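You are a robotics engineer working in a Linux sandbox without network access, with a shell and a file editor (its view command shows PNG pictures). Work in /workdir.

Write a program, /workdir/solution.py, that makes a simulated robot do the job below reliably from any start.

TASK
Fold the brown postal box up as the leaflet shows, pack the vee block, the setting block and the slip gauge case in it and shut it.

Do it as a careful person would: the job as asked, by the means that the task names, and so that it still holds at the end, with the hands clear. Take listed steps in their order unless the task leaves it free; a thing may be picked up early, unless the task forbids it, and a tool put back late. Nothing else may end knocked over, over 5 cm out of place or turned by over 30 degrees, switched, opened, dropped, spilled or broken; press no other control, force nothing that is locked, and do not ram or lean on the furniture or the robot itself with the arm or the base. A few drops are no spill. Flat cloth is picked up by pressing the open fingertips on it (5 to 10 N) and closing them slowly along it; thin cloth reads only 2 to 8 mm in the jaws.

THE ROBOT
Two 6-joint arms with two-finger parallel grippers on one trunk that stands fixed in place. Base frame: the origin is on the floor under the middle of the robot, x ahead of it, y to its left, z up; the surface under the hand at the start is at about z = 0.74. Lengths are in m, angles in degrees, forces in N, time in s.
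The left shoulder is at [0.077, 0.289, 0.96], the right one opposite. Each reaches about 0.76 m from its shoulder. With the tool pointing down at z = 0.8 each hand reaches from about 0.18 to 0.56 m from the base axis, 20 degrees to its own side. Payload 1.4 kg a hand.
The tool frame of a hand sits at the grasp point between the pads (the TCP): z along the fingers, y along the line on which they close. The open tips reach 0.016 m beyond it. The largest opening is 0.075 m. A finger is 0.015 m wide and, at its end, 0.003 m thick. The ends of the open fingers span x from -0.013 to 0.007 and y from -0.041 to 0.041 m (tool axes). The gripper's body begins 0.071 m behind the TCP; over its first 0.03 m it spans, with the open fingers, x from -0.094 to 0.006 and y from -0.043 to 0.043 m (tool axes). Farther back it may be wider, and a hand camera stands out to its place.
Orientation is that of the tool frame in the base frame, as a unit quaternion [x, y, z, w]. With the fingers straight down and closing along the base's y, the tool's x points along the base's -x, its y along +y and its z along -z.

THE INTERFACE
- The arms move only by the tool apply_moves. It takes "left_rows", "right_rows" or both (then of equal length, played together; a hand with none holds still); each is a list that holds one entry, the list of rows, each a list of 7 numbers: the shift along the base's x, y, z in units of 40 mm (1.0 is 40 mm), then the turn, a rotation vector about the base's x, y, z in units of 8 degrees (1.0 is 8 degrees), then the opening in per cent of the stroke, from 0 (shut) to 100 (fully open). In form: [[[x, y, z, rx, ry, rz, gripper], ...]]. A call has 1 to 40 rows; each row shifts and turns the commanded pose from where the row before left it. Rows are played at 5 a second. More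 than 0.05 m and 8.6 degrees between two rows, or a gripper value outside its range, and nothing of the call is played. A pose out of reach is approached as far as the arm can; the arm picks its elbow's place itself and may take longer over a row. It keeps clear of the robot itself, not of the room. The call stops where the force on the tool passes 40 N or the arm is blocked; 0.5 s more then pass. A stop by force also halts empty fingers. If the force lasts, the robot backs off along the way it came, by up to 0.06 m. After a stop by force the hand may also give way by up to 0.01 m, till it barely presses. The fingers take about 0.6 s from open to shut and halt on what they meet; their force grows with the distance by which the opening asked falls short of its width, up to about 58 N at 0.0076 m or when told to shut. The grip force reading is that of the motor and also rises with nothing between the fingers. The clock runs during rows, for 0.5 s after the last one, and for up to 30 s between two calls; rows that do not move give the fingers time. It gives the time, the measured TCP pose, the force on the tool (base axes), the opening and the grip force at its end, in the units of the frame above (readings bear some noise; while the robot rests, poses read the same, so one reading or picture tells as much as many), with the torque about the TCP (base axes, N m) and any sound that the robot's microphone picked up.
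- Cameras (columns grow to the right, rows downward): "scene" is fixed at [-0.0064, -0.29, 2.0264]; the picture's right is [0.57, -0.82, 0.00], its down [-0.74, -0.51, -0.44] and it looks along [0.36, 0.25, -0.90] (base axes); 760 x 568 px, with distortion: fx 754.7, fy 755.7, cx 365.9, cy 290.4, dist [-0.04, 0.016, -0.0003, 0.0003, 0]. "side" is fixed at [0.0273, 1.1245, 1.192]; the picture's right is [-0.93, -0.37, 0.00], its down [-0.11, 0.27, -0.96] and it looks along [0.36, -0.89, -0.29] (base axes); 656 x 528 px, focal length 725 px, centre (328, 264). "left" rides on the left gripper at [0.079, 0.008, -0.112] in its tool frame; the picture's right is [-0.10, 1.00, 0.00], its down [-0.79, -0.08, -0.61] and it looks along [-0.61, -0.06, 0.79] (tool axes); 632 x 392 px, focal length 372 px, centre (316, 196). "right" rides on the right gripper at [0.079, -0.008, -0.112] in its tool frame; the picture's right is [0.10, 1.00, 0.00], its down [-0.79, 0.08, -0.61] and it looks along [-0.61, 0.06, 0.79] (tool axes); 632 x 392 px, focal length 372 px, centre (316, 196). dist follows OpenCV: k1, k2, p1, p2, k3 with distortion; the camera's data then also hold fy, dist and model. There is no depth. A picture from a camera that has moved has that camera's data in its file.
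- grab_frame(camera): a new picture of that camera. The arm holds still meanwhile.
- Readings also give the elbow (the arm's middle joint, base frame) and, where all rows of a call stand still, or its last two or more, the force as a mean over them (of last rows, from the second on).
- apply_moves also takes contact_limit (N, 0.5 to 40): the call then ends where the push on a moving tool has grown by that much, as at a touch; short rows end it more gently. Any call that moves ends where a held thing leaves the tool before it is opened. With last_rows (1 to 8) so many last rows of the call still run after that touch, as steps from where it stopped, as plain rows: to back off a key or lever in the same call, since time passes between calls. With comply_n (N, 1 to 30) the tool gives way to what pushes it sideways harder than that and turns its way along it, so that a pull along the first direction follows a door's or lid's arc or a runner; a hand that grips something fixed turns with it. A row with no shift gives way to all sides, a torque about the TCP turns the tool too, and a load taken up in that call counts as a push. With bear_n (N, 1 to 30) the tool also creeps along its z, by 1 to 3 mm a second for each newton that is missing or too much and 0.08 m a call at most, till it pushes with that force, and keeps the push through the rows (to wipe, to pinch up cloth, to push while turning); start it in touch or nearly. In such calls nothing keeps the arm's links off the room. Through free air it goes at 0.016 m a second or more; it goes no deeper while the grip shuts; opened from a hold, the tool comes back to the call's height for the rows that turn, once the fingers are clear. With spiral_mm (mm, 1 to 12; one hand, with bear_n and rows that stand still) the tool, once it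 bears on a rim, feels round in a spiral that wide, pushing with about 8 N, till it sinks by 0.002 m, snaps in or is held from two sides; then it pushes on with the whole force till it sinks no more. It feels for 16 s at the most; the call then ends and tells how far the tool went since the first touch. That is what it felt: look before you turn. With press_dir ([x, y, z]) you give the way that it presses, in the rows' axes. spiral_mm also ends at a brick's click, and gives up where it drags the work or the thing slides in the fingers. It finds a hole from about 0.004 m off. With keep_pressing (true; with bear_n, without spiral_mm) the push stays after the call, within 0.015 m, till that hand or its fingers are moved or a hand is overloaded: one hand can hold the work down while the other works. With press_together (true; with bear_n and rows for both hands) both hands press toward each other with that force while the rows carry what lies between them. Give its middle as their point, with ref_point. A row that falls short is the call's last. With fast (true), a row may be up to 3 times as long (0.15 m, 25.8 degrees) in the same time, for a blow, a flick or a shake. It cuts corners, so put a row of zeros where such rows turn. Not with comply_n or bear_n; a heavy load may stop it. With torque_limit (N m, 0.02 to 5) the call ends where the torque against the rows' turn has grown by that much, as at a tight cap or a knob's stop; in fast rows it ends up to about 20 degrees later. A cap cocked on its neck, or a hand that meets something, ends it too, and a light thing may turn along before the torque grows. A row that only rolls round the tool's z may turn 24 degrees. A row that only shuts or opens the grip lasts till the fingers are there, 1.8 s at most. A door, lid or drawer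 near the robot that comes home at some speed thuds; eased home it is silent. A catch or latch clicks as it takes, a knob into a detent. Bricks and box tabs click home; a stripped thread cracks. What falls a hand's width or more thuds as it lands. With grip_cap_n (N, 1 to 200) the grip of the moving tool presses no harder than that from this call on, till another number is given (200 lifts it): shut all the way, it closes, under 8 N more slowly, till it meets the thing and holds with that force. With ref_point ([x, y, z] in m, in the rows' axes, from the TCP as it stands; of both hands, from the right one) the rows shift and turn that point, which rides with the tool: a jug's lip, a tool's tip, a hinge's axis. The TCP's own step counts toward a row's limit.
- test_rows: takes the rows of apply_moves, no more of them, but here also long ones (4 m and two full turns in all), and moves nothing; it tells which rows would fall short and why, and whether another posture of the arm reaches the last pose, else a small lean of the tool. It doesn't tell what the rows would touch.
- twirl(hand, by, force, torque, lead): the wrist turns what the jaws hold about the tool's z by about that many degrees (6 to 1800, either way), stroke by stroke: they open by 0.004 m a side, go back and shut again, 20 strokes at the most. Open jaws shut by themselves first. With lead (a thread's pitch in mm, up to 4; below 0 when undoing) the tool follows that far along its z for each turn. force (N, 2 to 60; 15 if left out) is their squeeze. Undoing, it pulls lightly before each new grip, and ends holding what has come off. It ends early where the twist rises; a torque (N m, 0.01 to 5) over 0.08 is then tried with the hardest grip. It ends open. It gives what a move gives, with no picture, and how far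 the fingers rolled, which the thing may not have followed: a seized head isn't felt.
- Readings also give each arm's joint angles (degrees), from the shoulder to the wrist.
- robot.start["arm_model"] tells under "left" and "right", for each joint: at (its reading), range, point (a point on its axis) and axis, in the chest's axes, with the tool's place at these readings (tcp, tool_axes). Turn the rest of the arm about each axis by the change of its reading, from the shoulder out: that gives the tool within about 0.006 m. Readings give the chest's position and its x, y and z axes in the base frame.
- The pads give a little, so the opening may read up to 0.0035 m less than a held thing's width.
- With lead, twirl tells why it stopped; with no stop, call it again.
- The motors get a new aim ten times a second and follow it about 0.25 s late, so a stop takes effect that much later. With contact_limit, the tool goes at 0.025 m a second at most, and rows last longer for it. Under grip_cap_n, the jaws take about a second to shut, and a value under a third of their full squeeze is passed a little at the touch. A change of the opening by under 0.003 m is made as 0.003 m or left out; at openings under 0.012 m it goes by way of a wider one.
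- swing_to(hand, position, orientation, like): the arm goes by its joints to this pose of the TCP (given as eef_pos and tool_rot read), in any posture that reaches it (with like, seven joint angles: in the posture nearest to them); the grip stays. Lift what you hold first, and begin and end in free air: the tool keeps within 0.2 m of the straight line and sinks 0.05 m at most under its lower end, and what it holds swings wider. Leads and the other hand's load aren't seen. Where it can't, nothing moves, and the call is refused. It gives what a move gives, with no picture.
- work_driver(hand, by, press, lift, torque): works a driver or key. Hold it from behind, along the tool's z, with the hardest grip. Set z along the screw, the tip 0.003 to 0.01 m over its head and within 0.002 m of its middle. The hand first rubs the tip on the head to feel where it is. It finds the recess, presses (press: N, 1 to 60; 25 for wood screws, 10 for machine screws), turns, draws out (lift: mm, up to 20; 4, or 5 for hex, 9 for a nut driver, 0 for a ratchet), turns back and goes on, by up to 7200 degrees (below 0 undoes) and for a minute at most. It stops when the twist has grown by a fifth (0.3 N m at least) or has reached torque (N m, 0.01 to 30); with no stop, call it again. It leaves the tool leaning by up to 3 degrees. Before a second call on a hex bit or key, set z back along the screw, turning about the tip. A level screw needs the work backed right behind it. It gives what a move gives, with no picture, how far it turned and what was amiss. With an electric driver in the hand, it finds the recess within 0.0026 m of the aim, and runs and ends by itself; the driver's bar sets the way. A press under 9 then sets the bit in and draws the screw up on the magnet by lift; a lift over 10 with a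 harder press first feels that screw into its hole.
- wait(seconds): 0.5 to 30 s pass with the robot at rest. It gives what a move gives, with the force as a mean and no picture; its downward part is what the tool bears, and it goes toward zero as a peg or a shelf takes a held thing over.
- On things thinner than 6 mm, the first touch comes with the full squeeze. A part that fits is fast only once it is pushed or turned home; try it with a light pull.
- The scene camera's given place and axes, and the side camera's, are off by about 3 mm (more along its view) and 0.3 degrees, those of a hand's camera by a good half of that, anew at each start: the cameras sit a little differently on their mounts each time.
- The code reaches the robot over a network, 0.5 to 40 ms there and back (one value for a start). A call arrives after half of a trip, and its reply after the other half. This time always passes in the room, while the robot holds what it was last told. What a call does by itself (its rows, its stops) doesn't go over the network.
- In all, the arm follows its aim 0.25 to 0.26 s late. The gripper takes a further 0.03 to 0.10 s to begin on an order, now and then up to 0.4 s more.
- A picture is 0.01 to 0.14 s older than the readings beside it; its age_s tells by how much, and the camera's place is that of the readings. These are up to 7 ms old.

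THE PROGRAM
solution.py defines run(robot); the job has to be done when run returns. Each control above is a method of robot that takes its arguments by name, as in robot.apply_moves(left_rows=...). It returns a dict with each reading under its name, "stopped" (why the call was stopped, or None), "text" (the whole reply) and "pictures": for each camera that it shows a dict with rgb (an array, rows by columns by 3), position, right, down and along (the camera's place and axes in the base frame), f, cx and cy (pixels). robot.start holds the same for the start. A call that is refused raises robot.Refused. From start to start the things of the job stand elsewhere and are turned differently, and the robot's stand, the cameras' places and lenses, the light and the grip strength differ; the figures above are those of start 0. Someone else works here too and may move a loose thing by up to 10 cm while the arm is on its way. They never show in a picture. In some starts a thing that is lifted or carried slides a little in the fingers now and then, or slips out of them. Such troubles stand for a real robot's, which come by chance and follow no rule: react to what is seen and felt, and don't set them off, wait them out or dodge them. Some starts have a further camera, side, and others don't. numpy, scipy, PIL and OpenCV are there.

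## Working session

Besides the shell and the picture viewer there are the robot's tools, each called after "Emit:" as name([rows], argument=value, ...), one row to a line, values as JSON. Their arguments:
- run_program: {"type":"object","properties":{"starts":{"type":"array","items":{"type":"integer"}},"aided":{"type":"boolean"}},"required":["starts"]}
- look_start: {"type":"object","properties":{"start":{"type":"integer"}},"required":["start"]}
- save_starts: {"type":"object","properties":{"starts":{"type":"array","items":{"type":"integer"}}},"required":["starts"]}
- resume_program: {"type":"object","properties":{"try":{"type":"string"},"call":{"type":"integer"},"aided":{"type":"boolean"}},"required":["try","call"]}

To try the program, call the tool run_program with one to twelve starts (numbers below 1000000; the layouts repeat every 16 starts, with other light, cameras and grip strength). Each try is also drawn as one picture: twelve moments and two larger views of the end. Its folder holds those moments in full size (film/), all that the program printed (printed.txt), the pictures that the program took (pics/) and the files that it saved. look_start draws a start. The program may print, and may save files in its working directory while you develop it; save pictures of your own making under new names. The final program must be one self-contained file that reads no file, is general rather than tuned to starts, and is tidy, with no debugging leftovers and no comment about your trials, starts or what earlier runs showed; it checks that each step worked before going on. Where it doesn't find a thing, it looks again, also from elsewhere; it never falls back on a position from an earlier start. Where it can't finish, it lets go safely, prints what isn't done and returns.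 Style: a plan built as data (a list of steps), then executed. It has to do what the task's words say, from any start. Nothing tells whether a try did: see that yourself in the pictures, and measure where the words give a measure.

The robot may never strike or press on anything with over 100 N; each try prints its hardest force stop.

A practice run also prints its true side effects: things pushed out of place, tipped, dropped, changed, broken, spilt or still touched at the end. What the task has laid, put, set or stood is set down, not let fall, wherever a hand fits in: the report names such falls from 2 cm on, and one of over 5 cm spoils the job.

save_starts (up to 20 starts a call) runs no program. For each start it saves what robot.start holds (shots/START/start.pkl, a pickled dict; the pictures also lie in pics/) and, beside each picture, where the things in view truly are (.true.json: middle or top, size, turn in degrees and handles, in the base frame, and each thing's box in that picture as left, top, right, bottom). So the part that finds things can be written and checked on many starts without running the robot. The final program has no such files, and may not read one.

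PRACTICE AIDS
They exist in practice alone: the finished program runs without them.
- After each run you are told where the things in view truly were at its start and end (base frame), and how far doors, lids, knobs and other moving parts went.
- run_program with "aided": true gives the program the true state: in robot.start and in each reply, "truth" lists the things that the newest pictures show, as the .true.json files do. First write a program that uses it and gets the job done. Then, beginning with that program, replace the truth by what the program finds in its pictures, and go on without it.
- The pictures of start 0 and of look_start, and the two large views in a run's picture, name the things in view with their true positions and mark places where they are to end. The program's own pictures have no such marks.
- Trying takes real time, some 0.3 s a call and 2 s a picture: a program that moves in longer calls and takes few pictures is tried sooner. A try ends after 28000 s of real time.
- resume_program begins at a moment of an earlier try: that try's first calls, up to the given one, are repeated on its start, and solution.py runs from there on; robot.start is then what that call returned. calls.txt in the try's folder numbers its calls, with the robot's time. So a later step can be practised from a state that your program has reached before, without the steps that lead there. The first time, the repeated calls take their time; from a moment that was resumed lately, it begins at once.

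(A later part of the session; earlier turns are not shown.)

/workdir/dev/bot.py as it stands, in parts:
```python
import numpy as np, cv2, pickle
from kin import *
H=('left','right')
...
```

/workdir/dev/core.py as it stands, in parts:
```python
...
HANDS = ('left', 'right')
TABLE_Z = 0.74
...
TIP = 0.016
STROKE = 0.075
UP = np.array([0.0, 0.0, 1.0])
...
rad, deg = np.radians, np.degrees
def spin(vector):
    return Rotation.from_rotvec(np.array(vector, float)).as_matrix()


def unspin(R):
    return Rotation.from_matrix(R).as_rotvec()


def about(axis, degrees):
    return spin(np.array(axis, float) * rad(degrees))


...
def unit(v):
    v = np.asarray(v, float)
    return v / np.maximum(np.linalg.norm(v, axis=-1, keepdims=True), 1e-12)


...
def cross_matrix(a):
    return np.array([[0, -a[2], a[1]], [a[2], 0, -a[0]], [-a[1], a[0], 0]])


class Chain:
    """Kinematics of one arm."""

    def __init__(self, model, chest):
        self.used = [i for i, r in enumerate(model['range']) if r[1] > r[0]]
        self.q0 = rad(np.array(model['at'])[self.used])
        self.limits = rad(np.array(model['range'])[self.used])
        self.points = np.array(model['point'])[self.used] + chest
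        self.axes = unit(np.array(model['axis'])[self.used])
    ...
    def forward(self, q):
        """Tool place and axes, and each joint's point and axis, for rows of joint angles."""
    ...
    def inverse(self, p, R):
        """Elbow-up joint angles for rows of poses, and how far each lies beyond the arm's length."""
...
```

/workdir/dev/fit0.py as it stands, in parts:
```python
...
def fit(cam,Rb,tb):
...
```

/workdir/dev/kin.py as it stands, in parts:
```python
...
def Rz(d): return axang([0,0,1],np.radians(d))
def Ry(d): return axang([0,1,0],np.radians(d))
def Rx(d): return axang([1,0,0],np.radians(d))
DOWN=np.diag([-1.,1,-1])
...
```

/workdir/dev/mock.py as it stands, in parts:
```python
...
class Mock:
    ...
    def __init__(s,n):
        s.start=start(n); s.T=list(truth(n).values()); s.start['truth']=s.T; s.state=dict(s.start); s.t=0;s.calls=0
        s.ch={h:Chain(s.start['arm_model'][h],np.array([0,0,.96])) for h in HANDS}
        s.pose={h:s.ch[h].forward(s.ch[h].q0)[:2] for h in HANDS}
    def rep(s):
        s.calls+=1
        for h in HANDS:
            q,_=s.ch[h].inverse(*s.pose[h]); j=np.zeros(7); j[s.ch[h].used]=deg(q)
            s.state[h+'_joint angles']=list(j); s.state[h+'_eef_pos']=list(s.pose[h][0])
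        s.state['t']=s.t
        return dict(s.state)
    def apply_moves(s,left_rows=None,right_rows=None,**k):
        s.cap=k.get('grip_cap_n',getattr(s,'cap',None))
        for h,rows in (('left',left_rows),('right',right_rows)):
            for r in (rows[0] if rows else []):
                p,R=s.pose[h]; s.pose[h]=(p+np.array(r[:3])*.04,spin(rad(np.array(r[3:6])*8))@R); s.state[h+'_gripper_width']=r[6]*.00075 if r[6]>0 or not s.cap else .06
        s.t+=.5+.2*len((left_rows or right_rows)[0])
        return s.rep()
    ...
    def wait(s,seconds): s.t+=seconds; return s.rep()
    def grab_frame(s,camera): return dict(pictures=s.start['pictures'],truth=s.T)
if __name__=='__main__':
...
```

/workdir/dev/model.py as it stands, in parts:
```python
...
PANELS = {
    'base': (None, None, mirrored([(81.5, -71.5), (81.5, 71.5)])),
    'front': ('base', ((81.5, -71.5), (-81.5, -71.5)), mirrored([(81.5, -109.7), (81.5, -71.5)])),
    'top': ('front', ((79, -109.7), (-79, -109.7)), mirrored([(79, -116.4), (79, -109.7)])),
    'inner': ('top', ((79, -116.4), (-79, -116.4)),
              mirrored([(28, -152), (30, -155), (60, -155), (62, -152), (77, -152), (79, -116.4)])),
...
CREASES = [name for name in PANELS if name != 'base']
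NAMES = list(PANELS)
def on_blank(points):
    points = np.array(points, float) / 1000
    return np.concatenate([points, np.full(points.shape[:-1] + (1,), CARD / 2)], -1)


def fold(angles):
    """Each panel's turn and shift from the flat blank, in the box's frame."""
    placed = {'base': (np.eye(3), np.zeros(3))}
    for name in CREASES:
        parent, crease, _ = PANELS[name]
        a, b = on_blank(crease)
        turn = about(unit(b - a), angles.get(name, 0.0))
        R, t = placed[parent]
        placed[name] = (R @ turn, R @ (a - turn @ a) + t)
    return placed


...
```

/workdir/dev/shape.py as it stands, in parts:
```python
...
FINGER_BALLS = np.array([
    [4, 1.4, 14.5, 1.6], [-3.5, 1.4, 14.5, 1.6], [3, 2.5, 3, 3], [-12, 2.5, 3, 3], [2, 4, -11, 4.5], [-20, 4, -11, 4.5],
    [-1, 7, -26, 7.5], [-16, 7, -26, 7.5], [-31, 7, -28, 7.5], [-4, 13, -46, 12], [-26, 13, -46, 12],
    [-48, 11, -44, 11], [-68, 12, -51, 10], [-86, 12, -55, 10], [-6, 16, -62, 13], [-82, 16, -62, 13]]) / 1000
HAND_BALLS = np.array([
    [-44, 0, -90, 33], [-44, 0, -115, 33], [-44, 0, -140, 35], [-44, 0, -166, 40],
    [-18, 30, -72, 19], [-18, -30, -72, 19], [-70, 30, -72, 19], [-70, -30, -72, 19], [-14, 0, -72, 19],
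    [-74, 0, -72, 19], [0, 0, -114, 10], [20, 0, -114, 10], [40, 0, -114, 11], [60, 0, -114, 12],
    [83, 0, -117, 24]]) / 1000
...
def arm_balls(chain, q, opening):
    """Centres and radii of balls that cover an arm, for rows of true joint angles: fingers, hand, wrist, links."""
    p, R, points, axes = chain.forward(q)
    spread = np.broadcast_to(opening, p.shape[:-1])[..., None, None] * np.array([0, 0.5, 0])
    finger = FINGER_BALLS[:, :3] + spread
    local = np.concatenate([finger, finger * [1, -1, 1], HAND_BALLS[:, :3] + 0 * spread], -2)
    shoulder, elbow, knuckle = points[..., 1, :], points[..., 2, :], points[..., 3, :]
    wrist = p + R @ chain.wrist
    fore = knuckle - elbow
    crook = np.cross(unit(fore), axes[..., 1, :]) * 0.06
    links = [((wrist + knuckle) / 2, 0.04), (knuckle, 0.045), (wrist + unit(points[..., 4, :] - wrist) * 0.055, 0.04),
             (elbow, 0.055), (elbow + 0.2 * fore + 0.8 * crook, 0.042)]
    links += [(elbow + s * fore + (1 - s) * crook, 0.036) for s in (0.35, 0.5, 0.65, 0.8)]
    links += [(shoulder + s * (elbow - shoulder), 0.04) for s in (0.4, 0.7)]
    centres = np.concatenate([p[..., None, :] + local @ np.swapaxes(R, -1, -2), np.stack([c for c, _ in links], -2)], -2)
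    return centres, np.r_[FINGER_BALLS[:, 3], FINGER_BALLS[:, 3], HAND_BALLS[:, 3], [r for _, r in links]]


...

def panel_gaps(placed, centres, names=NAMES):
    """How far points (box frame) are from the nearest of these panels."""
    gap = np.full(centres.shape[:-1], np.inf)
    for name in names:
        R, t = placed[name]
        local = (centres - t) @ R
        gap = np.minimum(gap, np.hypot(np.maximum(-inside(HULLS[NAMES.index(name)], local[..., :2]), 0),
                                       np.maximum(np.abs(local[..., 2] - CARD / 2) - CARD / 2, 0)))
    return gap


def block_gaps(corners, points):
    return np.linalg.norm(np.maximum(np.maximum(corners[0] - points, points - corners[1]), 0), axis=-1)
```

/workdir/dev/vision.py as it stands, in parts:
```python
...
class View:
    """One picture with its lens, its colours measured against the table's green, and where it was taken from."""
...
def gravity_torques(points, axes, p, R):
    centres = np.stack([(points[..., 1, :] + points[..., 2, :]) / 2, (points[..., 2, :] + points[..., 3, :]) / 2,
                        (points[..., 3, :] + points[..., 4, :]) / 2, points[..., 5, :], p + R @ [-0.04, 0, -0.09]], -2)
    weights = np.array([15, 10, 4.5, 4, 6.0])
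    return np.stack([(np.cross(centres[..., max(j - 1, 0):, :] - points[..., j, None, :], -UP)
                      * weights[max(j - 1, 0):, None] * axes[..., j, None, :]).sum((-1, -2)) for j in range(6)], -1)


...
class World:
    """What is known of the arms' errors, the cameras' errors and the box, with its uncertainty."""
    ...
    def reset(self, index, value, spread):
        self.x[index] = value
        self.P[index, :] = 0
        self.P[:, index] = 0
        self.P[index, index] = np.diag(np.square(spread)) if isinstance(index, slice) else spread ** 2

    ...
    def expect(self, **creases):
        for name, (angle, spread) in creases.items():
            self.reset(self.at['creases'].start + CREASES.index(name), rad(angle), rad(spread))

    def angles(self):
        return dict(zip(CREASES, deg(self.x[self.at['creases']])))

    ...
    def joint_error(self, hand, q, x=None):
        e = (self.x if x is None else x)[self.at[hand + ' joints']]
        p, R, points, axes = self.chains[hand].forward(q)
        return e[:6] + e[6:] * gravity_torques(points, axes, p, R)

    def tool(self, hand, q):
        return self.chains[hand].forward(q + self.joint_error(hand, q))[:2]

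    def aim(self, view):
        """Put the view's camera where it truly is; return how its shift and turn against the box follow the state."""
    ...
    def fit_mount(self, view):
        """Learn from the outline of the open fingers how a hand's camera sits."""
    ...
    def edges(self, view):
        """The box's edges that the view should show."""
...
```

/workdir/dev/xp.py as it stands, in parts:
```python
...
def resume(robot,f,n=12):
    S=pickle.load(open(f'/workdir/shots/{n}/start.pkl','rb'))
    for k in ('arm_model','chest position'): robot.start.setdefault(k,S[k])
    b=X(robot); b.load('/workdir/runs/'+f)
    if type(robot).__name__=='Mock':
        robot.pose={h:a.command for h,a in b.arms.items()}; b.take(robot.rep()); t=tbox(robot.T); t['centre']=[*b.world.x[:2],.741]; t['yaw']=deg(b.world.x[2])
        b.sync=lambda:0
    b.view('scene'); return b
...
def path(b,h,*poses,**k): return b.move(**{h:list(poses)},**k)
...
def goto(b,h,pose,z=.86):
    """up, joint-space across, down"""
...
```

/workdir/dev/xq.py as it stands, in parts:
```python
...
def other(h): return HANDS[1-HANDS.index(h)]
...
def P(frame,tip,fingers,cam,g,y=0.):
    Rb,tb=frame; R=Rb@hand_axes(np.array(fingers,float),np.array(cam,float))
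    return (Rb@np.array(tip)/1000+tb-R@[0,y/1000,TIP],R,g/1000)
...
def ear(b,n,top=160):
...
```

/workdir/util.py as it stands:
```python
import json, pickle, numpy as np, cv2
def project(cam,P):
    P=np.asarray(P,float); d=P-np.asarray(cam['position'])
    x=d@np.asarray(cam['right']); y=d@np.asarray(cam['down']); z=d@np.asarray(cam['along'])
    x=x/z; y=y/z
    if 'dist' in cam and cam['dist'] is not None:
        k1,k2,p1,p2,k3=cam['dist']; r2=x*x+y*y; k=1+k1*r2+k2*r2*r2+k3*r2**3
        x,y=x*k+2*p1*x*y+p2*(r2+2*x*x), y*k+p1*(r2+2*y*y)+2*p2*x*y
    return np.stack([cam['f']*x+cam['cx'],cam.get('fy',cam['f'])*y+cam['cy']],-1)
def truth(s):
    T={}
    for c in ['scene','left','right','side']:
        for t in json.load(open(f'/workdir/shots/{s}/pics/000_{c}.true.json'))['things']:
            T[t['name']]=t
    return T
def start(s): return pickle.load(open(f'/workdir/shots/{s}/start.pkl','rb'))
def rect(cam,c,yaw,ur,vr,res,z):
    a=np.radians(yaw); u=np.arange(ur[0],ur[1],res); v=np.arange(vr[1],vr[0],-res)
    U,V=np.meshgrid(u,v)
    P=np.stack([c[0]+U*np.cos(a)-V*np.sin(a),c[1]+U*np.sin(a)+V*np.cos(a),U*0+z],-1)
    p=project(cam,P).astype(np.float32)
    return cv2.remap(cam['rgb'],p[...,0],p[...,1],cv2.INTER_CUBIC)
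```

```bash
cd /workdir; cat > solution.py <<'EOF'
import sys; sys.path.insert(0,'/workdir/dev')
from xq import *
import time
def run(robot):
    b=resume(robot,'014_start15/state_22.2.pk',15); D=[]
    for h,p,R in (('left',(.36,.3),Ry(-20)@Rx(15)@DOWN),('left',(.33,.25),Ry(10)@Rx(-20)@DOWN),('right',(.5,-.2),Ry(-10)@Rx(10)@DOWN)):
        A=b.arms[h]; K=lambda z,d=(0,0):(np.array([*np.add(p,d),.74+z])-R[:,2]*TIP,R,0.)
        goto(b,h,K(.03))
        for x in (K(.005),K(-.008),K(-.02),K(-.02,(.012,0)),K(-.02,(0,.012)),K(-.02,(0,-.012)),K(-.008),K(.02)):
            path(b,h,x,rest=2); pp,RR,pts,ax=A.chain.forward(A.q)
            tau=np.cross(ax,pp-pts)@A.force+ax@b.reply[h+'_wrist_torque']; D.append((A.q-A.chain.inverse(*A.command)[0],tau))
    D=np.array(D)
    for j in range(6): k=np.polyfit(D[:,0,j],D[:,1,j],1); print(j,k.round(2),np.corrcoef(D[:,0,j],D[:,1,j])[0,1].round(3),deg(np.ptp(D[:,0,j])).round(1))
EOF
```

```text
(no output)
```

Emit:
resume_program(try="014_start15", call=17)

```text
start 15: the program ran to its end; ended at 66 s after 28 calls; force stops 0; side effects: none; picture: runs/026_start15/film.png
truly, at the start (base frame, m): brown postal box middle [0.428, 0.008, 0.741], turned -45.0 degrees; vee block middle [0.608, -0.138, 0.752], turned -61.0 degrees; brown postal box inside top [0.429, 0.009, 0.743], turned -45.0 degrees; setting block middle [0.703, -0.279, 0.75], turned 60.0 degrees; slip gauge case middle [0.664, -0.053, 0.751], turned 60.0 degrees; brown postal box left side middle [0.357, 0.08, 0.741], turned to 0.0 degrees (shut 90.0, open 0.0); brown postal box left front ear middle [0.292, 0.015, 0.741], turned to 0.0 degrees (shut 90.0, open 0.0); brown postal box inner wall middle [0.332, -0.087, 0.741], turned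 to -0.0 degrees (shut 90.0, open 0.0); brown postal box right front ear middle [0.434, -0.128, 0.741], turned to 0.0 degrees (shut 90.0, open 0.0); brown postal box left back ear middle [0.422, 0.143, 0.741], turned to 0.0 degrees (shut 90.0, open 0.0); brown postal box wall top middle [0.348, -0.071, 0.741], turned to -0.0 degrees (shut 90.0, open 0.0); brown postal box front wall middle [0.364, -0.056, 0.741], turned to -0.0 degrees (shut 90.0, open 0.0); brown postal box back wall middle [0.493, 0.072, 0.741], turned to -0.0 degrees (shut 90.0, open 0.0); brown postal box right side middle [0.499, -0.063, 0.741], turned to 0.0 degrees (shut 90.0, open 0.0); brown postal box left lid wing middle [0.491, 0.199, 0.741], turned to 0.0 degrees (shut 90.0, open 0.0); brown postal box lid middle [0.554, 0.132, 0.741], turned to -0.0 degrees (shut 90.0, open 0.0)
truly, at the end (base frame, m): brown postal box middle [0.428, 0.008, 0.741], turned -45.0 degrees; vee block middle [0.608, -0.138, 0.752], turned -61.0 degrees; brown postal box inside top [0.429, 0.009, 0.743], turned -45.0 degrees; setting block middle [0.703, -0.279, 0.75], turned 60.0 degrees; slip gauge case middle [0.664, -0.053, 0.751], turned 60.0 degrees; brown postal box right front ear middle [0.434, -0.128, 0.741], turned to 0.0 degrees (shut 90.0, open 0.0); brown postal box right side middle [0.499, -0.063, 0.741], turned to 0.0 degrees (shut 90.0, open 0.0); brown postal box left back ear middle [0.422, 0.143, 0.741], turned to 0.0 degrees (shut 90.0, open 0.0); brown postal box left lid wing middle [0.491, 0.199, 0.741], turned to 0.0 degrees (shut 90.0, open 0.0); brown postal box left side middle [0.357, 0.08, 0.741], turned to 0.0 degrees (shut 90.0, open 0.0); brown postal box wall top middle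 [0.348, -0.071, 0.741], turned to -0.0 degrees (shut 90.0, open 0.0); brown postal box front wall middle [0.364, -0.056, 0.741], turned to -0.0 degrees (shut 90.0, open 0.0); brown postal box inner wall middle [0.332, -0.087, 0.741], turned to -0.0 degrees (shut 90.0, open 0.0); brown postal box right back ear middle [0.563, 0.0, 0.741], turned to 0.0 degrees (shut 90.0, open 0.0); brown postal box back wall middle [0.493, 0.072, 0.741], turned to -0.0 degrees (shut 90.0, open 0.0); brown postal box left front ear middle [0.292, 0.015, 0.741], turned to 0.0 degrees (shut 90.0, open 0.0)
truly, parts that move: brown postal box left side turns from 90 (shut) to 0 (open) degrees: 0 at the start, 0 to 0 on the way, 0 at the end; brown postal box left front ear turns from 90 (shut) to 0 (open) degrees: 0 at the start, 0 to 0 on the way, 0 at the end; brown postal box inner wall turns from 90 (shut) to 0 (open) degrees: -0 at the start, -0 to -0 on the way, -0 at the end; brown postal box right front ear turns from 90 (shut) to 0 (open) degrees: 0 at the start, 0 to 0 on the way, 0 at the end; brown postal box left back ear turns from 90 (shut) to 0 (open) degrees: 0 at the start, 0 to 0 on the way, 0 at the end; brown postal box wall top turns from 90 (shut) to 0 (open) degrees: -0 at the start, -0 to -0 on the way, -0 at the end; brown postal box front wall turns from 90 (shut) to 0 (open) degrees: -0 at the start, -0 to -0 on the way, -0 at the end; brown postal box back wall turns from 90 (shut) to 0 (open) degrees: -0 at the start, -0 to -0 on the way, -0 at the end
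0 [66.7 -0.1] 0.97 3.8
1 [62.  -0.5] 0.92 6.7
2 [79.  -0.1] 0.919 2.4
3 [11.9 -0.1] 0.596 9.1
4 [11.4 -0. ] 0.766 8.1
5 [7.7 0. ] 0.867 4.4
```

```bash
cd /workdir/dev; mkdir -p old; cp motion.py xp.py xq.py shape.py old/; mv bot.py cal0.py fing0.py fing1.py fit0.py kin.py old/; rm xq.py
python3 - <<'EOF'
s=open('core.py').read()
s=s.replace('''    return Rotation.from_rotvec(np.array(vector, float)).as_matrix()
''','''    angle = math.hypot(*vector) + 1e-12
    K = cross_matrix(vector) / angle
    return np.eye(3) + math.sin(angle) * K + (1 - math.cos(angle)) * K @ K
''').replace("import numpy as np, cv2\n","import math\nfrom itertools import product\nfrom typing import NamedTuple\n\nimport cv2\nimport numpy as np\nfrom scipy.sparse.csgraph import dijkstra\nfrom scipy.spatial.distance import cdist\n")
s=s.replace('''class Chain:''','''def other(hand):
    return HANDS[1 - HANDS.index(hand)]


class Trouble(Exception):
    """A step did not work."""


class Chain:''')
open('core.py','w').write(s)
s=open('model.py').read()
s=s.replace('''def fold(angles):
    """Each panel's turn and shift from the flat blank, in the box's frame."""
    placed = {'base': (np.eye(3), np.zeros(3))}
    for name in CREASES:
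        parent, crease, _ = PANELS[name]
        a, b = on_blank(crease)
        turn = about(unit(b - a), angles.get(name, 0.0))
        R, t = placed[parent]
        placed[name] = (R @ turn, R @ (a - turn @ a) + t)
    return placed
''','''HINGES = {name: (on_blank(PANELS[name][1]).mean(0), unit(np.diff(on_blank(PANELS[name][1]), axis=0)[0]))
          for name in CREASES}


def panel_frame(name, angles):
    """A panel's turn and shift from the flat blank, in the box's frame."""
    if name == 'base':
        return np.eye(3), np.zeros(3)
    middle, way = HINGES[name]
    turn = about(way, angles.get(name, 0.0))
    R, t = panel_frame(PANELS[name][0], angles)
    return R @ turn, R @ (middle - turn @ middle) + t


def fold(angles):
    return {name: panel_frame(name, angles) for name in NAMES}
''')
open('model.py','w').write(s)
EOF
cat > motion.py <<'EOF'
from shape import *

LAG = rad([0.35, 1.1, 0.8, 0.7, 0.75, 0.65])
STIFFNESS = np.array([80.0, 80, 80, 10, 10, 10])
ROOMY = 16


class Key(NamedTuple):
    """A pose on a hand's way: the point between the fingertips, the tool's axes, and how to get there."""
    tip: np.ndarray
    R: np.ndarray
    opening: float
    push: np.ndarray = np.zeros(3)
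    twist: np.ndarray = np.zeros(3)
    pace: float = 1.0
    pause: int = 0
    note: str = ''

    def within(self, frame):
        R, t = frame
        return self._replace(tip=R @ self.tip + t, R=R @ self.R, push=R @ self.push, twist=R @ self.twist)

    def but(self, opening=None, back=0.0, shift=(0, 0, 0), **changes):
        """A plain key near this one; lengths in mm."""
        return Key(self.tip + (np.array(shift) - back * self.R[:, 2]) / 1000, self.R,
                   self.opening if opening is None else opening / 1000, **changes)


class Arm:
    def __init__(self, name, start):
        self.name = name
        self.chain = Chain(start['arm_model'][name], np.array(start['chest position']))
        self.read(start)
        self.forget()

    def read(self, reply):
        coarse = rad(np.array(reply[self.name + '_joint angles'])[self.chain.used])
        p, R, points, axes = self.chain.forward(coarse)
        J = np.cross(axes, p - points).T
        miss = np.array(reply[self.name + '_eef_pos']) - p
        self.q = coarse + J.T @ np.linalg.solve(J @ J.T + 0.01 * np.eye(3), miss)
        self.opening = reply[self.name + '_gripper_width']
        self.force = np.array(reply[self.name + '_ft_force'])

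    def forget(self):
        """Take the measured pose for the commanded one."""
        self.goal, self.command, self.grip = self.q, self.chain.forward(self.q)[:2], self.opening
        self.lag, self.key = np.zeros(6), None

    def friction(self, q):
        p, R, points, axes = self.chain.forward(q)
        return LAG * [1, 0.55 + abs(gravity_torques(points, axes, p, R)[1]) / 14, 1, 1, 1, 1]

    def row(self, q, opening, longest):
        """The row that brings the joints to q in spite of their friction."""
        self.lag = np.clip(self.lag + (q - self.goal) / rad(0.2), -1, 1) if (q != self.goal).any() else self.lag
        p, R = self.chain.forward(np.clip(q + self.lag * self.friction(q), *(self.chain.limits + [0.02, -0.02]).T))[:2]
        shift, turn = p - self.command[0], deg(unspin(R @ self.command[1].T))
        shift *= min(1, longest * 0.049 / (np.linalg.norm(shift) + 1e-12))
        turn *= min(1, longest * 8.5 / (np.linalg.norm(turn) + 1e-12))
        self.goal, self.grip = q, opening
        self.command = (self.command[0] + shift, spin(rad(turn)) @ self.command[1])
        return [*(shift / 0.04).tolist(), *(turn / 8).tolist(), float(np.clip(opening / STROKE * 100, 0, 100))]


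class Body:
    """Moves the arms to true poses, allowing for the errors of their readings and the softness of their joints."""

    def __init__(self, robot):
        self.robot = robot
        self.arms = {hand: Arm(hand, robot.start) for hand in HANDS}
        self.world = World({hand: arm.chain for hand, arm in self.arms.items()})
        self.casts, self.blocks = {}, {}
        self.reply = robot.start

    def take(self, reply):
        self.reply = reply
        for arm in self.arms.values():
            arm.read(reply)

    def view(self, camera):
        picture = self.robot.grab_frame(camera=camera)
        self.truth = picture.get('truth')
        arm = self.arms.get(camera)
        view = View(camera, picture['pictures'][camera], arm and arm.q, arm and arm.opening, self.casts.get(camera))
        self.casts[camera] = view.cast
        return view

    def key_at(self, hand, q):
        p, R = self.world.tool(hand, q)
        return Key(p + TIP * R[:, 2], R, self.arms[hand].grip)

    def measured(self, hand):
        return self.key_at(hand, self.arms[hand].q)

    def wanted(self, hand):
        return self.arms[hand].key or self.key_at(hand, self.arms[hand].goal)

    def solve(self, hand, tip, R, push=None, twist=None):
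        """Joint angles to ask for, and by how many degrees they keep within their ranges."""
        chain = self.arms[hand].chain
        q, over = chain.inverse(tip - TIP * R[..., 2], R)
        asked = q - self.world.joint_error(hand, q)
        if push is not None:
            points, axes = chain.forward(q)[2:]
            moments = np.cross(tip[..., None, :] - points, push[..., None, :]) + twist[..., None, :]
            asked = asked + (moments * axes).sum(-1) / STIFFNESS
        margin = deg(np.minimum(asked - chain.limits[:, 0], chain.limits[:, 1] - asked)) - [0, 0, 18, 0, 0, 0]
        return asked, np.where(over > 1e-5, -20 - 1000 * over, margin.min(-1) - 2)

    def joints(self, hand, keys):
        return self.solve(hand, *(np.array([getattr(k, f) for k in keys]) for f in ('tip', 'R', 'push', 'twist')))

    def balls(self, hand, q=None, opening=None):
        arm = self.arms[hand]
        q, opening = (arm.q, arm.opening) if q is None else (q, opening)
        return arm_balls(arm.chain, q + self.world.joint_error(hand, q), opening)

    def sweep(self, hand, keys):
        """The balls of an arm at all these keys."""
        chain = self.arms[hand].chain
        q = chain.inverse(np.array([k.tip - TIP * k.R[:, 2] for k in keys]), np.array([k.R for k in keys]))[0]
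        return arm_balls(chain, q, np.array([k.opening for k in keys]))

    def gaps(self, hand, asked, opening, partner=None, centres=None, box=None, spare=0.0):
        """Room to spare, in mm, for each row of joint angles. The last `spare` m of the fingers may touch the work."""
        told = arm_balls(self.arms[hand].chain, asked, opening)
        centres = self.balls(hand, asked, opening) if centres is None else centres
        column = self.arms[hand].chain.foot + [[0, 0, 0.8], [0, 0, 1.0]]
        (Rb, tb), placed = box or (self.world.box(), fold(self.world.angles()))
        apart, radii = centres[:, BALL_DEPTH > spare], RADII[BALL_DEPTH > spare]
        gaps = {'table': apart[..., 2] - radii - TABLE_Z + 0.002,
                'box': panel_gaps(placed, (apart - tb) @ Rb) - radii + 0.004,
                'chest': np.minimum(block_gaps(CHEST, told) - 0.021, block_gaps(CHEST, centres) - 0.005) - RADII,
                'shoulder': (block_gaps(column, told) - RADII)[:, :HAND_COUNT] - 0.075,
                'upper arm': np.linalg.norm(told[:, HAND_COUNT - 1, None] - told[:, -2:], axis=-1) - 0.085}
        for name, (R, t, corners) in self.blocks.items():
            gaps[name] = block_gaps(corners, (centres - t) @ R) - RADII - 0.003
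        if partner is not None:
            partner = partner.reshape(-1, len(RADII), 3)[:, COARSE]
            between = cdist(centres[:, COARSE].reshape(-1, 3), partner.reshape(-1, 3)) - np.tile(RADII[COARSE], len(partner))
            gaps['other arm'] = between.min(1).reshape(len(centres), -1) - RADII[COARSE] - 0.018
        return {name: 1000 * gap.min(-1) for name, gap in gaps.items()}

    def play(self, ways, **options):
        """Play rows of (joint angles, opening) for one hand or both."""
        count = max(len(way) for way in ways.values())
        for first in range(0, count, 40):
            rows = {hand + '_rows': [[self.arms[hand].row(*way[min(i, len(way) - 1)], 3 if 'fast' in options else 1)
                                      for i in range(first, min(first + 40, count))]] for hand, way in ways.items()}
            self.take(self.robot.apply_moves(**rows, **options))
            if self.reply['stopped'] or 'out of reach' in self.reply['text']:
                for hand in ways:
                    self.arms[hand].forget()
                raise Trouble(self.reply['stopped'] or 'a hand fell short')

    def follow(self, paths, **options):
        """Go through lists of keys, with both hands in step if there are two lists."""
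        rows = {hand: [self.wanted(hand)] for hand in paths}
        for keys in zip(*paths.values()):
            legs = [(rows[hand][-1], key, unspin(key.R @ rows[hand][-1].R.T)) for hand, key in zip(paths, keys)]
            count = max(math.ceil(max(np.linalg.norm(b.tip - a.tip) / 0.012, deg(np.linalg.norm(turn)) / 5.5,
                                      np.linalg.norm(b.push - a.push) / 3, 0.01) / b.pace) for a, b, turn in legs)
            for hand, (a, b, turn) in zip(paths, legs):
                for s in np.arange(1, count) / count:
                    rows[hand].append(Key(a.tip + s * (b.tip - a.tip), spin(s * turn) @ a.R,
                                          *(x + s * (y - x) for x, y in zip(a[2:5], b[2:5]))))
                rows[hand] += [b] * (1 + max(key.pause for key in keys))
        ways = {}
        for hand, keys in rows.items():
            q, margin = self.joints(hand, keys[1:])
            if margin.min() < -1:
                raise Trouble(f'out of reach of the {hand} hand')
            ways[hand] = [(angles, key.opening) for angles, key in zip(q, keys[1:])]
        self.play(ways, **options)
        for hand, keys in rows.items():
            self.arms[hand].key = keys[-1]

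    def settle(self, hand):
        """Nudge the joints that friction holds off their goals."""
        arm = self.arms[hand]
        for _ in range(2):
            if np.linalg.norm(self.measured(hand).tip - self.key_at(hand, arm.goal).tip) < 0.0015:
                break
            miss = arm.goal - arm.q
            grow = np.where(miss * arm.lag > 0, np.minimum(np.abs(miss) / arm.friction(arm.q), 1), 0)
            arm.lag = np.where(np.abs(miss) > rad(0.12), np.sign(miss) * (1 + grow), 0)
            self.play({hand: [(arm.goal, arm.grip)] * 2})

    def route(self, hand, key):
        """Joint angles at the corners of a free way to the key."""
        arm, partner = self.arms[hand], self.balls(other(hand))
        here, box = self.key_at(hand, arm.goal), (self.world.box(), fold(self.world.angles()))
        opening = max(arm.grip, key.opening)

        def room(q, opening=opening):
            return np.min(list(self.gaps(hand, q, opening, partner, box=box).values()), axis=0)

        side = 1 if hand == 'left' else -1
        vias = [k.but(back=back, shift=shift) for k in (here, key)
                for back, shift in ((40, (0, 0, 20)), (0, (0, 0, 70)), (0, (-30, 0, 150)), (0, (0, 90 * side, 60)))]
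        q, margin = self.joints(hand, [key, *vias, self.home(hand)])
        if margin[0] < -1:
            raise Trouble(f'out of reach of the {hand} hand')
        nodes = np.vstack([arm.goal, q[margin >= -1]])
        chance = np.random.default_rng(0)
        pairs = chance.integers(len(nodes), size=(40, 2))
        nodes = np.vstack([nodes, np.clip(nodes[pairs].mean(1) + chance.normal(0, 0.3, (40, 6)),
                                          *(arm.chain.limits + [0.1, -0.1]).T)])
        ends = room(nodes)
        keep = (ends > ROOMY) | (np.arange(len(nodes)) < 2)
        nodes, ends = nodes[keep], np.minimum(ends[keep] - 2, ROOMY)
        lengths = cdist(nodes, nodes, 'seuclidean', V=[0.3, 0.3, 0.3, 1, 1, 2]) + 0.3
        while True:
            total, before = dijkstra(lengths, indices=1, return_predecessors=True)
            if np.isinf(total[0]):
                raise Trouble(f'no free way for the {hand} hand')
            chain = [0]
            while chain[-1] != 1:
                chain.append(before[chain[-1]])
            for a, b in zip(chain, chain[1:]):
                s = np.linspace(0, 1, 5 + int(lengths[a, b] * 9))
                need = np.minimum(np.minimum(ends[a] + 25 * s, ends[b] + 25 * (1 - s)), ROOMY)
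                if (room(nodes[a] + s[:, None] * (nodes[b] - nodes[a])) < need).any():
                    lengths[a, b] = lengths[b, a] = 0
                    break
            else:
                return nodes[chain]

    def travel(self, hand, key):
        """Go to a key through free air."""
        corners, rows = self.route(hand, key), []
        for a, b in zip(corners, corners[1:]):
            p, R = self.arms[hand].chain.forward(np.linspace(a, b, 11))[:2]
            turns = deg(np.linalg.norm(unspin(R[1:] @ R[:-1].transpose(0, 2, 1)), axis=1))
            count = math.ceil(10 * max(np.linalg.norm(np.diff(p, axis=0), axis=1).max() / 0.05, turns.max() / 13)) + 1
            rows += [a + s * (b - a) for s in np.minimum((np.arange(count) + 0.5) / (count - 1 + 1e-9), 1)]
        self.play({hand: [(q, key.opening) for q in rows + rows[-1:]]}, fast=True)
        self.arms[hand].key = key

    @staticmethod
    def home(hand):
        return Key(np.array([0.32, 0.36 if hand == 'left' else -0.36, 0.94]), DOWN, STROKE)

    def rate(self, hand, keys, partner=None, box=None, spare=0.05):
        """The least room, in mm or degrees, that a hand has at these keys, by what bounds it."""
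        asked, margin = self.joints(hand, keys)
        gaps = self.gaps(hand, asked, np.array([k.opening for k in keys]), partner, self.sweep(hand, keys), box, spare)
        return {'joints': margin.min(), **{name: gap.min() for name, gap in gaps.items()}}

    def choose(self, options, hands=HANDS, frame=None, angles=None, partner=None):
        """The best (merit, hand, keys) of several (cost, keys in the box's frame) ways to do one thing."""
        frame = frame or self.world.box()
        box = (frame, fold({**self.world.angles(), **(angles or {})}))
        tips, R = (np.array([[key[i] for key in keys] for _, keys in options]) for i in (0, 1))
        hopes = []
        for hand in hands:
            q, margin = self.solve(hand, tips @ frame[0].T + frame[1], frame[0] @ R)
            whole = np.abs(np.diff(q[..., 5], axis=1)).max(1, initial=0) < 2.2
            hopes += [(merit(m, cost), hand, cost, keys) for m, (cost, keys) in zip(np.where(whole, margin.min(1), -90), options)]
        best = (-np.inf, None, None)
        for hope, hand, cost, keys in sorted(hopes, key=lambda h: -h[0]):
            if hope <= best[0]:
                break
            worth = merit(min(self.rate(hand, [k.within(frame) for k in keys], partner, box).values()), cost)
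            if worth > best[0]:
                best = (worth, hand, keys)
        return best


def merit(room, cost):
    """Above zero where there is room at all."""
    return 100 + min(room, ROOMY) - cost if room > 0 else room
EOF
python3 - <<'EOF'
s=open('shape.py').read()
a=s.index("    links = [((wrist"); b=s.index("def panel_gaps")
s=s[:a]+'''    links = [(wrist + knuckle) / 2, knuckle, wrist + unit(points[..., 4, :] - wrist) * 0.055, elbow]
    links += [elbow + s * fore + (1 - s) * crook for s in (0.2, 0.35, 0.5, 0.65, 0.8)]
    links += [shoulder + s * (elbow - shoulder) for s in (0.4, 0.7)]
    return np.concatenate([p[..., None, :] + local @ np.swapaxes(R, -1, -2), np.stack(links, -2)], -2)


'''+s[b:]
s=s.replace("CHEST = ",'''LINK_RADII = np.array([40, 45, 40, 55, 42, 36, 36, 36, 36, 40, 40]) / 1000
RADII = np.r_[FINGER_BALLS[:, 3], FINGER_BALLS[:, 3], HAND_BALLS[:, 3], LINK_RADII]
HAND_COUNT = len(RADII) - len(LINK_RADII)
BALL_DEPTH = np.r_[TIP - FINGER_BALLS[:, 2], TIP - FINGER_BALLS[:, 2], np.ones(len(HAND_BALLS) + len(LINK_RADII))]
COARSE = (RADII > 0.005) | (BALL_DEPTH < 0.002)
CHEST = ''').replace("Centres and radii of balls","Centres of balls")
open('shape.py','w').write(s)
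EOF
cat > moves.py <<'EOF'
from motion import *


def hand_axes(fingers, camera_side):
    z = unit(fingers)
    x = unit(np.array(camera_side, float) - z * (z @ camera_side))
    return np.c_[x, cross_matrix(z) @ x, z]


def pose(tip, R, opening, finger=0, **how):
    """A key from lengths in mm; with `finger` (+1 or -1 along the tool's y) the place is that finger's tip."""
    return Key((np.array(tip, float) - R[:, 1] * finger * opening / 2) / 1000, R, opening / 1000, **how)


def on_panel(name, angles, out, along=0.0, above=0.0):
    """A point (mm) given from the middle of a panel's crease, and the panel's axes: out, along, above."""
    middle, way = HINGES[name]
    R, t = panel_frame(name, angles)
    axes = R @ np.c_[cross_matrix(UP) @ way, way, UP]
    return (R @ middle + t) * 1000 + axes @ [out, along, above], axes


def pinch(name, angles, out, along, slant, camera, opening, above=0.0, roll=0.0, **how):
    """The fingers on both faces of a panel, pointing at its crease but for the slant."""
    tip, axes = on_panel(name, angles, out, along, above)
    c, s = math.cos(rad(slant)), math.sin(rad(slant))
    R = about(axes[:, 1], roll) @ hand_axes(axes @ [-c, s, 0], axes @ [s, c, 0] * camera)
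    return pose(tip, R, opening, **how)


def variants(way, **choices):
    return [way(**dict(zip(choices, values))) for values in product(*choices.values())]


def pins(spots=tuple(product((-50, 0, 50), (-40, 0, 45, 140, 200))), force=16):
    """Press the blank onto the table with the shut fingers."""
    def way(spot, lean, yaw):
        down = pose((*spot, 3), spin(rad([*lean, 0])) @ Rz(yaw) @ DOWN, 0, push=-force * UP)
        return 0.2 * np.hypot(*lean), [down.but(shift=(0, 0, 50)), down.but(shift=(0, 0, 4)), down]
    return variants(way, spot=spots, lean=list(product((-16, 0, 16), repeat=2)), yaw=range(0, 360, 45))


def flicks(ear, force=5.5, lean=8):
    """Push on the end of a flat ear and lift it by friction."""
    middle, way = HINGES[ear]
    su, sv = np.sign(middle[:2])
    length, u = (49, su * 97) if sv < 0 else (47.2, su * 102)

    def way(tilt, camera):
        R = Ry(tilt) @ Rx(-sv * lean) @ hand_axes(-UP, (camera, 0, 0))
        at = lambda s, z, f=0, d=0, **how: pose((u, sv * (68.1 + s), z), R, 50, np.sign(R[1, 1] * sv),
                                                push=np.array([0, -sv * f, -d]), **how)
        return 0.4 * abs(tilt), [at(length + 6, 45), at(length + 6, 8, note='settle'), at(length + 6, -1, 0, 2.5, pace=0.5, note='down'),
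                                 at(length, -1, force, 2.5, pace=0.5, note='push'), at(length, 1, force, -1, pace=0.4, note='unload'),
                                 at(length - 6, 22, force / 2, -1, pace=0.4, note='lift'), at(2, 25, 1.5, pace=0.6, note='up'), at(35, 27), at(35, 70)]
    return variants(way, tilt=(-20, -10, 0, 10, 20), camera=(-1, 1))


def hauls(ear, angles, top):
    """Raise a side by its standing ear."""
    side = PANELS[ear][0]
    outward = np.sign(HINGES[ear][0][0] * HINGES[ear][1][0])
    first = angles[side]

    def way(slant, camera, bend):
        at = lambda a, g, **how: pinch(ear, {ear: bend, side: a}, 16, 0, -slant * outward, camera, g, **how)
        wide = at(first, 50, above=-10)
        return 0.1 * abs(slant + first - 40) + 0.1 * abs(bend - 75), [
            wide.but(back=45), wide, at(first, 24, pace=0.4), at(first, 0, pause=2, note='grip'),
            *[at(a, 0) for a in np.linspace(first, top, 6)[1:-1]], at(top, 0, pause=4, note='top'),
            at(top * 0.75, 0), at(top / 2, 0), at(top / 2, 40, pause=1), at(top / 2, 40).but(back=45)]
    return variants(way, slant=range(10, 91, 10), camera=(-1, 1), bend=(55, 65, 75, 85))
EOF
cat > xp.py <<'EOF'
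"""helpers for aided experiments"""
from moves import *
import pickle
np.set_printoptions(precision=1,suppress=True,linewidth=200)
TN={'left side':'side-','right side':'side+','left back ear':'back ear-','right back ear':'back ear+','left front ear':'front ear-','right front ear':'front ear+','back wall':'back','front wall':'front','lid':'lid','lid flap':'flap','wall top':'top','inner wall':'inner','left lid wing':'wing-','right lid wing':'wing+'}
SH={'side-':'s-','side+':'s+','front ear-':'fe-','front ear+':'fe+','back ear-':'be-','back ear+':'be+','front':'fr','top':'tp','inner':'in','back':'bk','lid':'lid','flap':'fl','wing-':'w-','wing+':'w+'}
def tangles(T): return {TN[t['name'][17:]]:t['now'] for t in T if t['name'][17:] in TN}
def tbox(T):
    b=[t for t in T if t['name']=='brown postal box']
    return b[0] if b else None
def ints(a): return '('+','.join('%.0f'%x for x in a)+')'
def overlay(W,v):
    W.aim(v); pts,px,n,sw,free,idx=W.edges(v); im=v.rgb[...,::-1].copy()
    for (x,y),f in zip(px,free): cv2.circle(im,(int(round(x)),int(round(y))),1,(255,0,0) if f else (0,0,255),-1)
    return im
SEEN=set()
class X(Body):
    n=0; mock=False
    def take(s,reply):
        Body.take(s,reply)
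        for l in reply.get('text','').split('\n'):
            k=''.join(c for c in l if not c.isdigit())
            if l.strip() and not l.startswith(('left joints','right joints','stops so','left_','right_','t:','chest','truth')): print('TEXT',l[:300])
    def boot(s):
        b=tbox(s.robot.start['truth']); W=s.world
        W.reset(W.at['box'],[*b['centre'][:2],rad(b['yaw'])],[.001,.001,rad(.5)])
        for h in HANDS: W.fit_mount(View(h,s.robot.start['pictures'][h],s.arms[h].q,STROKE))
    def save(s):
        s.take(s.robot.wait(seconds=.5))
        pickle.dump((s.world.x,s.world.P,{h:(a.chain,a.goal,a.command,a.lag,a.grip) for h,a in s.arms.items()},s.casts,{h:a.key for h,a in s.arms.items()}),open('state_%.1f.pk'%s.reply['t'],'wb')); print('saved at t',s.reply['t'])
    def load(s,f):
        s.world.x,s.world.P,A,s.casts,*K=pickle.load(open(f,'rb'))
        for h,a in s.arms.items(): a.chain,a.goal,a.command,a.lag,a.grip=A[h]; s.world.chains[h]=a.chain; a.key=K[0][h] if K else None
    def look(s,c,fit=False,tag=''):
        v=s.view(c); s.n+=1
        pickle.dump(dict(name=c,pic=dict(rgb=v.rgb,position=v.given[1],right=v.given[0][:,0],down=v.given[0][:,1],along=v.given[0][:,2],f=v.f[0],fy=v.f[1],cx=v.c[0],cy=v.c[1],dist=v.dist),q=v.q,opening=v.opening,truth=s.truth,x=s.world.x.copy(),P=s.world.P.copy(),qs={h:(a.q,a.opening) for h,a in s.arms.items()}),open(f'v{s.n:02d}.pk','wb'))
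        if fit: print('fit',c,*map(int,s.world.fit(v)))
        cv2.imwrite(f'o{s.n:02d}{c}{tag}.png',overlay(s.world,v) if fit else v.rgb[...,::-1])
        return v
    shown={}
    def st(s,tag,*hs):
        T=s.reply.get('truth') or []; b=tbox(T); Rb,tb=s.world.box()
        bb='' if b is None else 'box%s%+.0f t%s'%(ints(Rb.T@(np.array(b['centre'])-tb)*1000-[0,0,1]),b['yaw']-deg(s.world.x[2]),b['tilt'])
        A=tangles(T); ch=[k for k in SH if k in A and abs(A[k]-s.shown.get(k,0))>1.5]; s.shown.update({k:A[k] for k in ch})
        print(tag,*[f"{h[0]} d{ints(Rb.T@(s.measured(h).tip-s.wanted(h).tip)*1000)} g{s.arms[h].opening*1000:.0f}" for h in hs],bb,' '.join(f'{SH[k]}={A[k]:.0f}' for k in ch))
    def sync(s,**guess):
        """take box pose and angles from truth"""
        W=s.world; W.expect(**{k:(a,.5) for k,a in guess.items()})
        if s.mock: return
        T=s.reply.get('truth') or []; b=tbox(T)
        if b: W.reset(W.at['box'],[*b['centre'][:2],rad(b['yaw'])],[.001,.001,rad(.5)])
        W.expect(**{k:(a,.5) for k,a in tangles(T).items()})
    def pick(s,options,hands=HANDS,partner=None,angles=None,tag=''):
        m,h,keys=s.choose(options,hands,partner=partner,angles=angles); F=s.world.box()
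        r=s.rate(h,[k.within(F) for k in keys],partner,(F,fold({**s.world.angles(),**(angles or {})}))); k=min(r,key=r.get)
        print('best',tag,h,'merit %.0f'%m,k,'%.0f'%r[k]); assert m>0
        return h,keys
    def run(s,h,keys,cap=30,travel=True,looks=()):
        F=s.world.box(); keys=[k.within(F) for k in keys]
        if travel: s.travel(h,keys[0]); keys=keys[1:]
        part=[]
        for i,k in enumerate(keys):
            part.append(k)
            if k.note or i==len(keys)-1:
                s.follow({h:part},grip_cap_n=cap); part=[]
                if k.note=='settle': s.settle(h)
                elif k.note: s.st(' '+k.note,h)
                if k.note in looks: s.look(h); s.look('scene')
    def park(s,h):
        if np.linalg.norm(s.wanted(h).tip-s.home(h).tip)>.05: s.travel(h,s.home(h))
    def do(s,tag,options,pin=None,hands=HANDS,angles=None,guess={},**k):
        h,keys=s.pick(options,hands,angles=angles,tag=tag); o=other(h); F=s.world.box()
        if pin:
            _,pk=s.pick(pin,(o,),s.sweep(h,[x.within(F) for x in keys]),tag=' pin'); s.park(h); s.run(o,pk); s.st(' pinned',o); s.sync()
        else: s.park(o)
        s.run(h,keys,**k)
        if pin: s.park(h); s.run(o,pk[-2::-1],travel=False)
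        s.st(' done'); s.sync(**guess); return h
def resume(robot,f,n=15):
    S=pickle.load(open(f'/workdir/shots/{n}/start.pkl','rb'))
    for k in ('arm_model','chest position'): robot.start.setdefault(k,S[k])
    b=X(robot); b.load('/workdir/runs/'+f)
    if type(robot).__name__=='Mock':
        b.mock=True; robot.state['text']=''; robot.pose={h:a.command for h,a in b.arms.items()}; b.take(robot.rep())
    b.view('scene'); return b
EOF
cd ..; cat > solution.py <<'EOF'
import sys; sys.path.insert(0,'/workdir/dev')
from xp import *
def run(robot):
    b=resume(robot,'014_start15/state_22.2.pk'); A=b.world.angles
    b.do('flick',flicks('front ear-'),pins()); b.save()
    b.do('haul',hauls('front ear-',A(),60),guess={'side-':28}); b.do('haul',hauls('front ear-',A(),90),guess={'side-':45})
    b.do('flick',flicks('front ear+',4),pins()); b.save()
    b.do('haul',hauls('front ear+',A(),88),cap=20); b.save()
EOF
time python3 dev/mock.py 15
```

```text
best flick left merit 116 chest 27
best  pin right merit 97 joints 0
best haul right merit 104 joints 7
best haul right merit 107 chest 11
best flick right merit 116 joints 40
best  pin left merit 116 other arm 20
best haul right merit -2 box -2
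                   ~~~~~~~~~~~~~~~~~~~~~~~~~~~~~~~~~~~~~~~~~~~~~^^^
  File "/workdir/solution.py", line 8, in run
    b.do('haul',hauls('front ear+',A(),88),cap=20); b.save()
    ~~~~^^^^^^^^^^^^^^^^^^^^^^^^^^^^^^^^^^^^^^^^^^
  File "/workdir/dev/xp.py", line 72, in do
    h,keys=s.pick(options,hands,angles=angles,tag=tag); o=other(h); F=s.world.box()
           ~~~~~~^^^^^^^^^^^^^^^^^^^^^^^^^^^^^^^^^^^^^
  File "/workdir/dev/xp.py", line 56, in pick
    print('best',tag,h,'merit %.0f'%m,k,'%.0f'%r[k]); assert m>0
                                                             ^^^
AssertionError

real	0m1.735s
user	0m1.791s
sys	0m0.092s
```

```bash
cd /workdir; sed -i "s/A(),88),cap/A(),72),cap/; s/pins())/pins(list(product((-100,-50,0,50,100),(-90,-40,0,45,140)))))/" solution.py; python3 dev/mock.py 15
```

```text
best flick left merit 116 chest 27
best  pin right merit 113 joints 17
best haul right merit 104 joints 7
best haul right merit 107 chest 11
best flick right merit 116 joints 40
best  pin left merit 116 other arm 18
best haul right merit 113 table 15
mock ok 91.59999999999998 43
```

Emit:
resume_program(try="014_start15", call=17, aided=true)

```text
start 15: the program crashed; ended at 65 s after 21 calls; force stops 0; side effects: none; picture: runs/027_start15/film.png
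truly, at the start (base frame, m): brown postal box middle [0.428, 0.008, 0.741], turned -45.0 degrees; vee block middle [0.608, -0.138, 0.752], turned -61.0 degrees; brown postal box inside top [0.429, 0.009, 0.743], turned -45.0 degrees; setting block middle [0.703, -0.279, 0.75], turned 60.0 degrees; slip gauge case middle [0.664, -0.053, 0.751], turned 60.0 degrees; brown postal box left side middle [0.357, 0.08, 0.741], turned to 0.0 degrees (shut 90.0, open 0.0); brown postal box left front ear middle [0.292, 0.015, 0.741], turned to 0.0 degrees (shut 90.0, open 0.0); brown postal box inner wall middle [0.332, -0.087, 0.741], turned to -0.0 degrees (shut 90.0, open 0.0); brown postal box right front ear middle [0.434, -0.128, 0.741], turned to 0.0 degrees (shut 90.0, open 0.0); brown postal box left back ear middle [0.422, 0.143, 0.741], turned to 0.0 degrees (shut 90.0, open 0.0); brown postal box wall top middle [0.348, -0.071, 0.741], turned to -0.0 degrees (shut 90.0, open 0.0); brown postal box front wall middle [0.364, -0.056, 0.741], turned to -0.0 degrees (shut 90.0, open 0.0); brown postal box back wall middle [0.493, 0.072, 0.741], turned to -0.0 degrees (shut 90.0, open 0.0); brown postal box right side middle [0.499, -0.063, 0.741], turned to 0.0 degrees (shut 90.0, open 0.0); brown postal box left lid wing middle [0.491, 0.199, 0.741], turned to 0.0 degrees (shut 90.0, open 0.0); brown postal box lid middle [0.554, 0.132, 0.741], turned to -0.0 degrees (shut 90.0, open 0.0)
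truly, at the end (base frame, m): brown postal box middle [0.46, 0.005, 0.742], turned -57.0 degrees; vee block middle [0.608, -0.138, 0.752], turned -61.0 degrees; brown postal box inside top [0.462, 0.006, 0.743], turned -57.0 degrees; setting block middle [0.703, -0.279, 0.75], turned 60.0 degrees; slip gauge case middle [0.664, -0.053, 0.751], turned 60.0 degrees; brown postal box left front ear middle [0.328, 0.038, 0.743], turned to 4.2 degrees (shut 90.0, open 0.0); brown postal box front wall middle [0.384, -0.045, 0.742], turned to 0.0 degrees (shut 90.0, open 0.0); brown postal box wall top middle [0.366, -0.057, 0.742], turned to -0.0 degrees (shut 90.0, open 0.0); brown postal box left side middle [0.405, 0.089, 0.742], turned to -0.0 degrees (shut 90.0, open 0.0); brown postal box inner wall middle [0.347, -0.069, 0.742], turned to -0.0 degrees (shut 90.0, open 0.0); brown postal box left back ear middle [0.48, 0.139, 0.742], turned to -0.0 degrees (shut 90.0, open 0.0); brown postal box right front ear middle [0.439, -0.129, 0.742], turned to 0.0 degrees (shut 90.0, open 0.0); brown postal box back wall middle [0.536, 0.055, 0.742], turned to -0.0 degrees (shut 90.0, open 0.0); brown postal box right side middle [0.516, -0.079, 0.742], turned to -0.0 degrees (shut 90.0, open 0.0); brown postal box right back ear middle [0.591, -0.029, 0.742], turned to 0.0 degrees (shut 90.0, open 0.0); brown postal box left lid wing middle [0.559, 0.18, 0.742], turned to -0.0 degrees (shut 90.0, open 0.0)
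truly, parts that move: brown postal box left side turns from 90 (shut) to 0 (open) degrees: 0 at the start, 0 to 0 on the way, -0 at the end; brown postal box left front ear turns from 90 (shut) to 0 (open) degrees: 0 at the start, 0 to 20.6 on the way, 4.2 at the end; brown postal box inner wall turns from 90 (shut) to 0 (open) degrees: -0 at the start, -0 to -0 on the way, -0 at the end; brown postal box right front ear turns from 90 (shut) to 0 (open) degrees: 0 at the start, 0 to 0 on the way, 0 at the end; brown postal box left back ear turns from 90 (shut) to 0 (open) degrees: 0 at the start, 0 to 0 on the way, -0 at the end; brown postal box wall top turns from 90 (shut) to 0 (open) degrees: -0 at the start, -0 to -0 on the way, -0 at the end; brown postal box front wall turns from 90 (shut) to 0 (open) degrees: -0 at the start, -0 to -0 on the way, 0 at the end; brown postal box back wall turns from 90 (shut) to 0 (open) degrees: -0 at the start, -0 to -0 on the way, -0 at the end
best flick left merit 116 chest 27
best  pin right merit 113 joints 17
 pinned r d(-2,-1,-3) g0 box(-1,-1,1)+0 t0 
 down l d(-3,-1,4) g50 box(0,0,1)+0 t0 
 push l d(-3,7,4) g50 box(1,1,1)-1 t0 
 unload l d(-3,8,2) g50 box(1,1,1)-1 t0 
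 lift l d(-4,4,0) g50 box(2,2,1)-1 t0 fe-=18
 up l d(-3,-1,-2) g50 box(20,18,1)-12 t0 fe-=21
 done box(21,19,1)-12 t0 fe-=5
saved at t 50.7
best haul right merit 114 chest 18
 grip r d(2,-0,-1) g0 box(3,4,1)+0 t0 
 top r d(3,-1,-2) g0 box(4,2,1)+0 t0 
 done box(4,2,1)+0 t0 
best haul right merit -4 table -4
Traceback (most recent call last):
  File "solution.py", line 6, in run
    b.do('haul',hauls('front ear-',A(),60),guess={'side-':28}); b.do('haul',hauls('front ear-',A(),90),guess={'side-':45})
                                                                ~~~~^^^^^^^^^^^^^^^^^^^^^^^^^^^^^^^^^^^^^^^^^^^^^^^^^^^^^^
  File "/workdir/dev/xp.py", line 72, in do
    h,keys=s.pick(options,hands,angles=angles,tag=tag); o=other(h); F=s.world.box()
           ~~~~~~^^^^^^^^^^^^^^^^^^^^^^^^^^^^^^^^^^^^^
  File "/workdir/dev/xp.py", line 56, in pick
    print('best',tag,h,'merit %.0f'%m,k,'%.0f'%r[k]); assert m>0
                                                             ^^^
AssertionError
```

```bash
cd /workdir; python3 - <<'EOF'
s=open('dev/moves.py').read()
a=s.index("at(length - 6, 22,"); b=s.index("\n",a)
s=s[:a]+"""at(length * 0.94, 19, force / 2, -1, pace=0.5), at(length * 0.77, 33, 1, -0.5, pace=0.6, note='40'),
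                                 at(length * 0.5, 43, 1, pace=0.6), at(8, 40, 1, pace=0.6), at(-10, 34, 1, pause=2, note='up'), at(35, 36), at(35, 70)]"""+s[b:]
open('dev/moves.py','w').write(s)
EOF
python3 dev/mock.py 15 | tail -1
```

```text
mock ok 94.0 43
```

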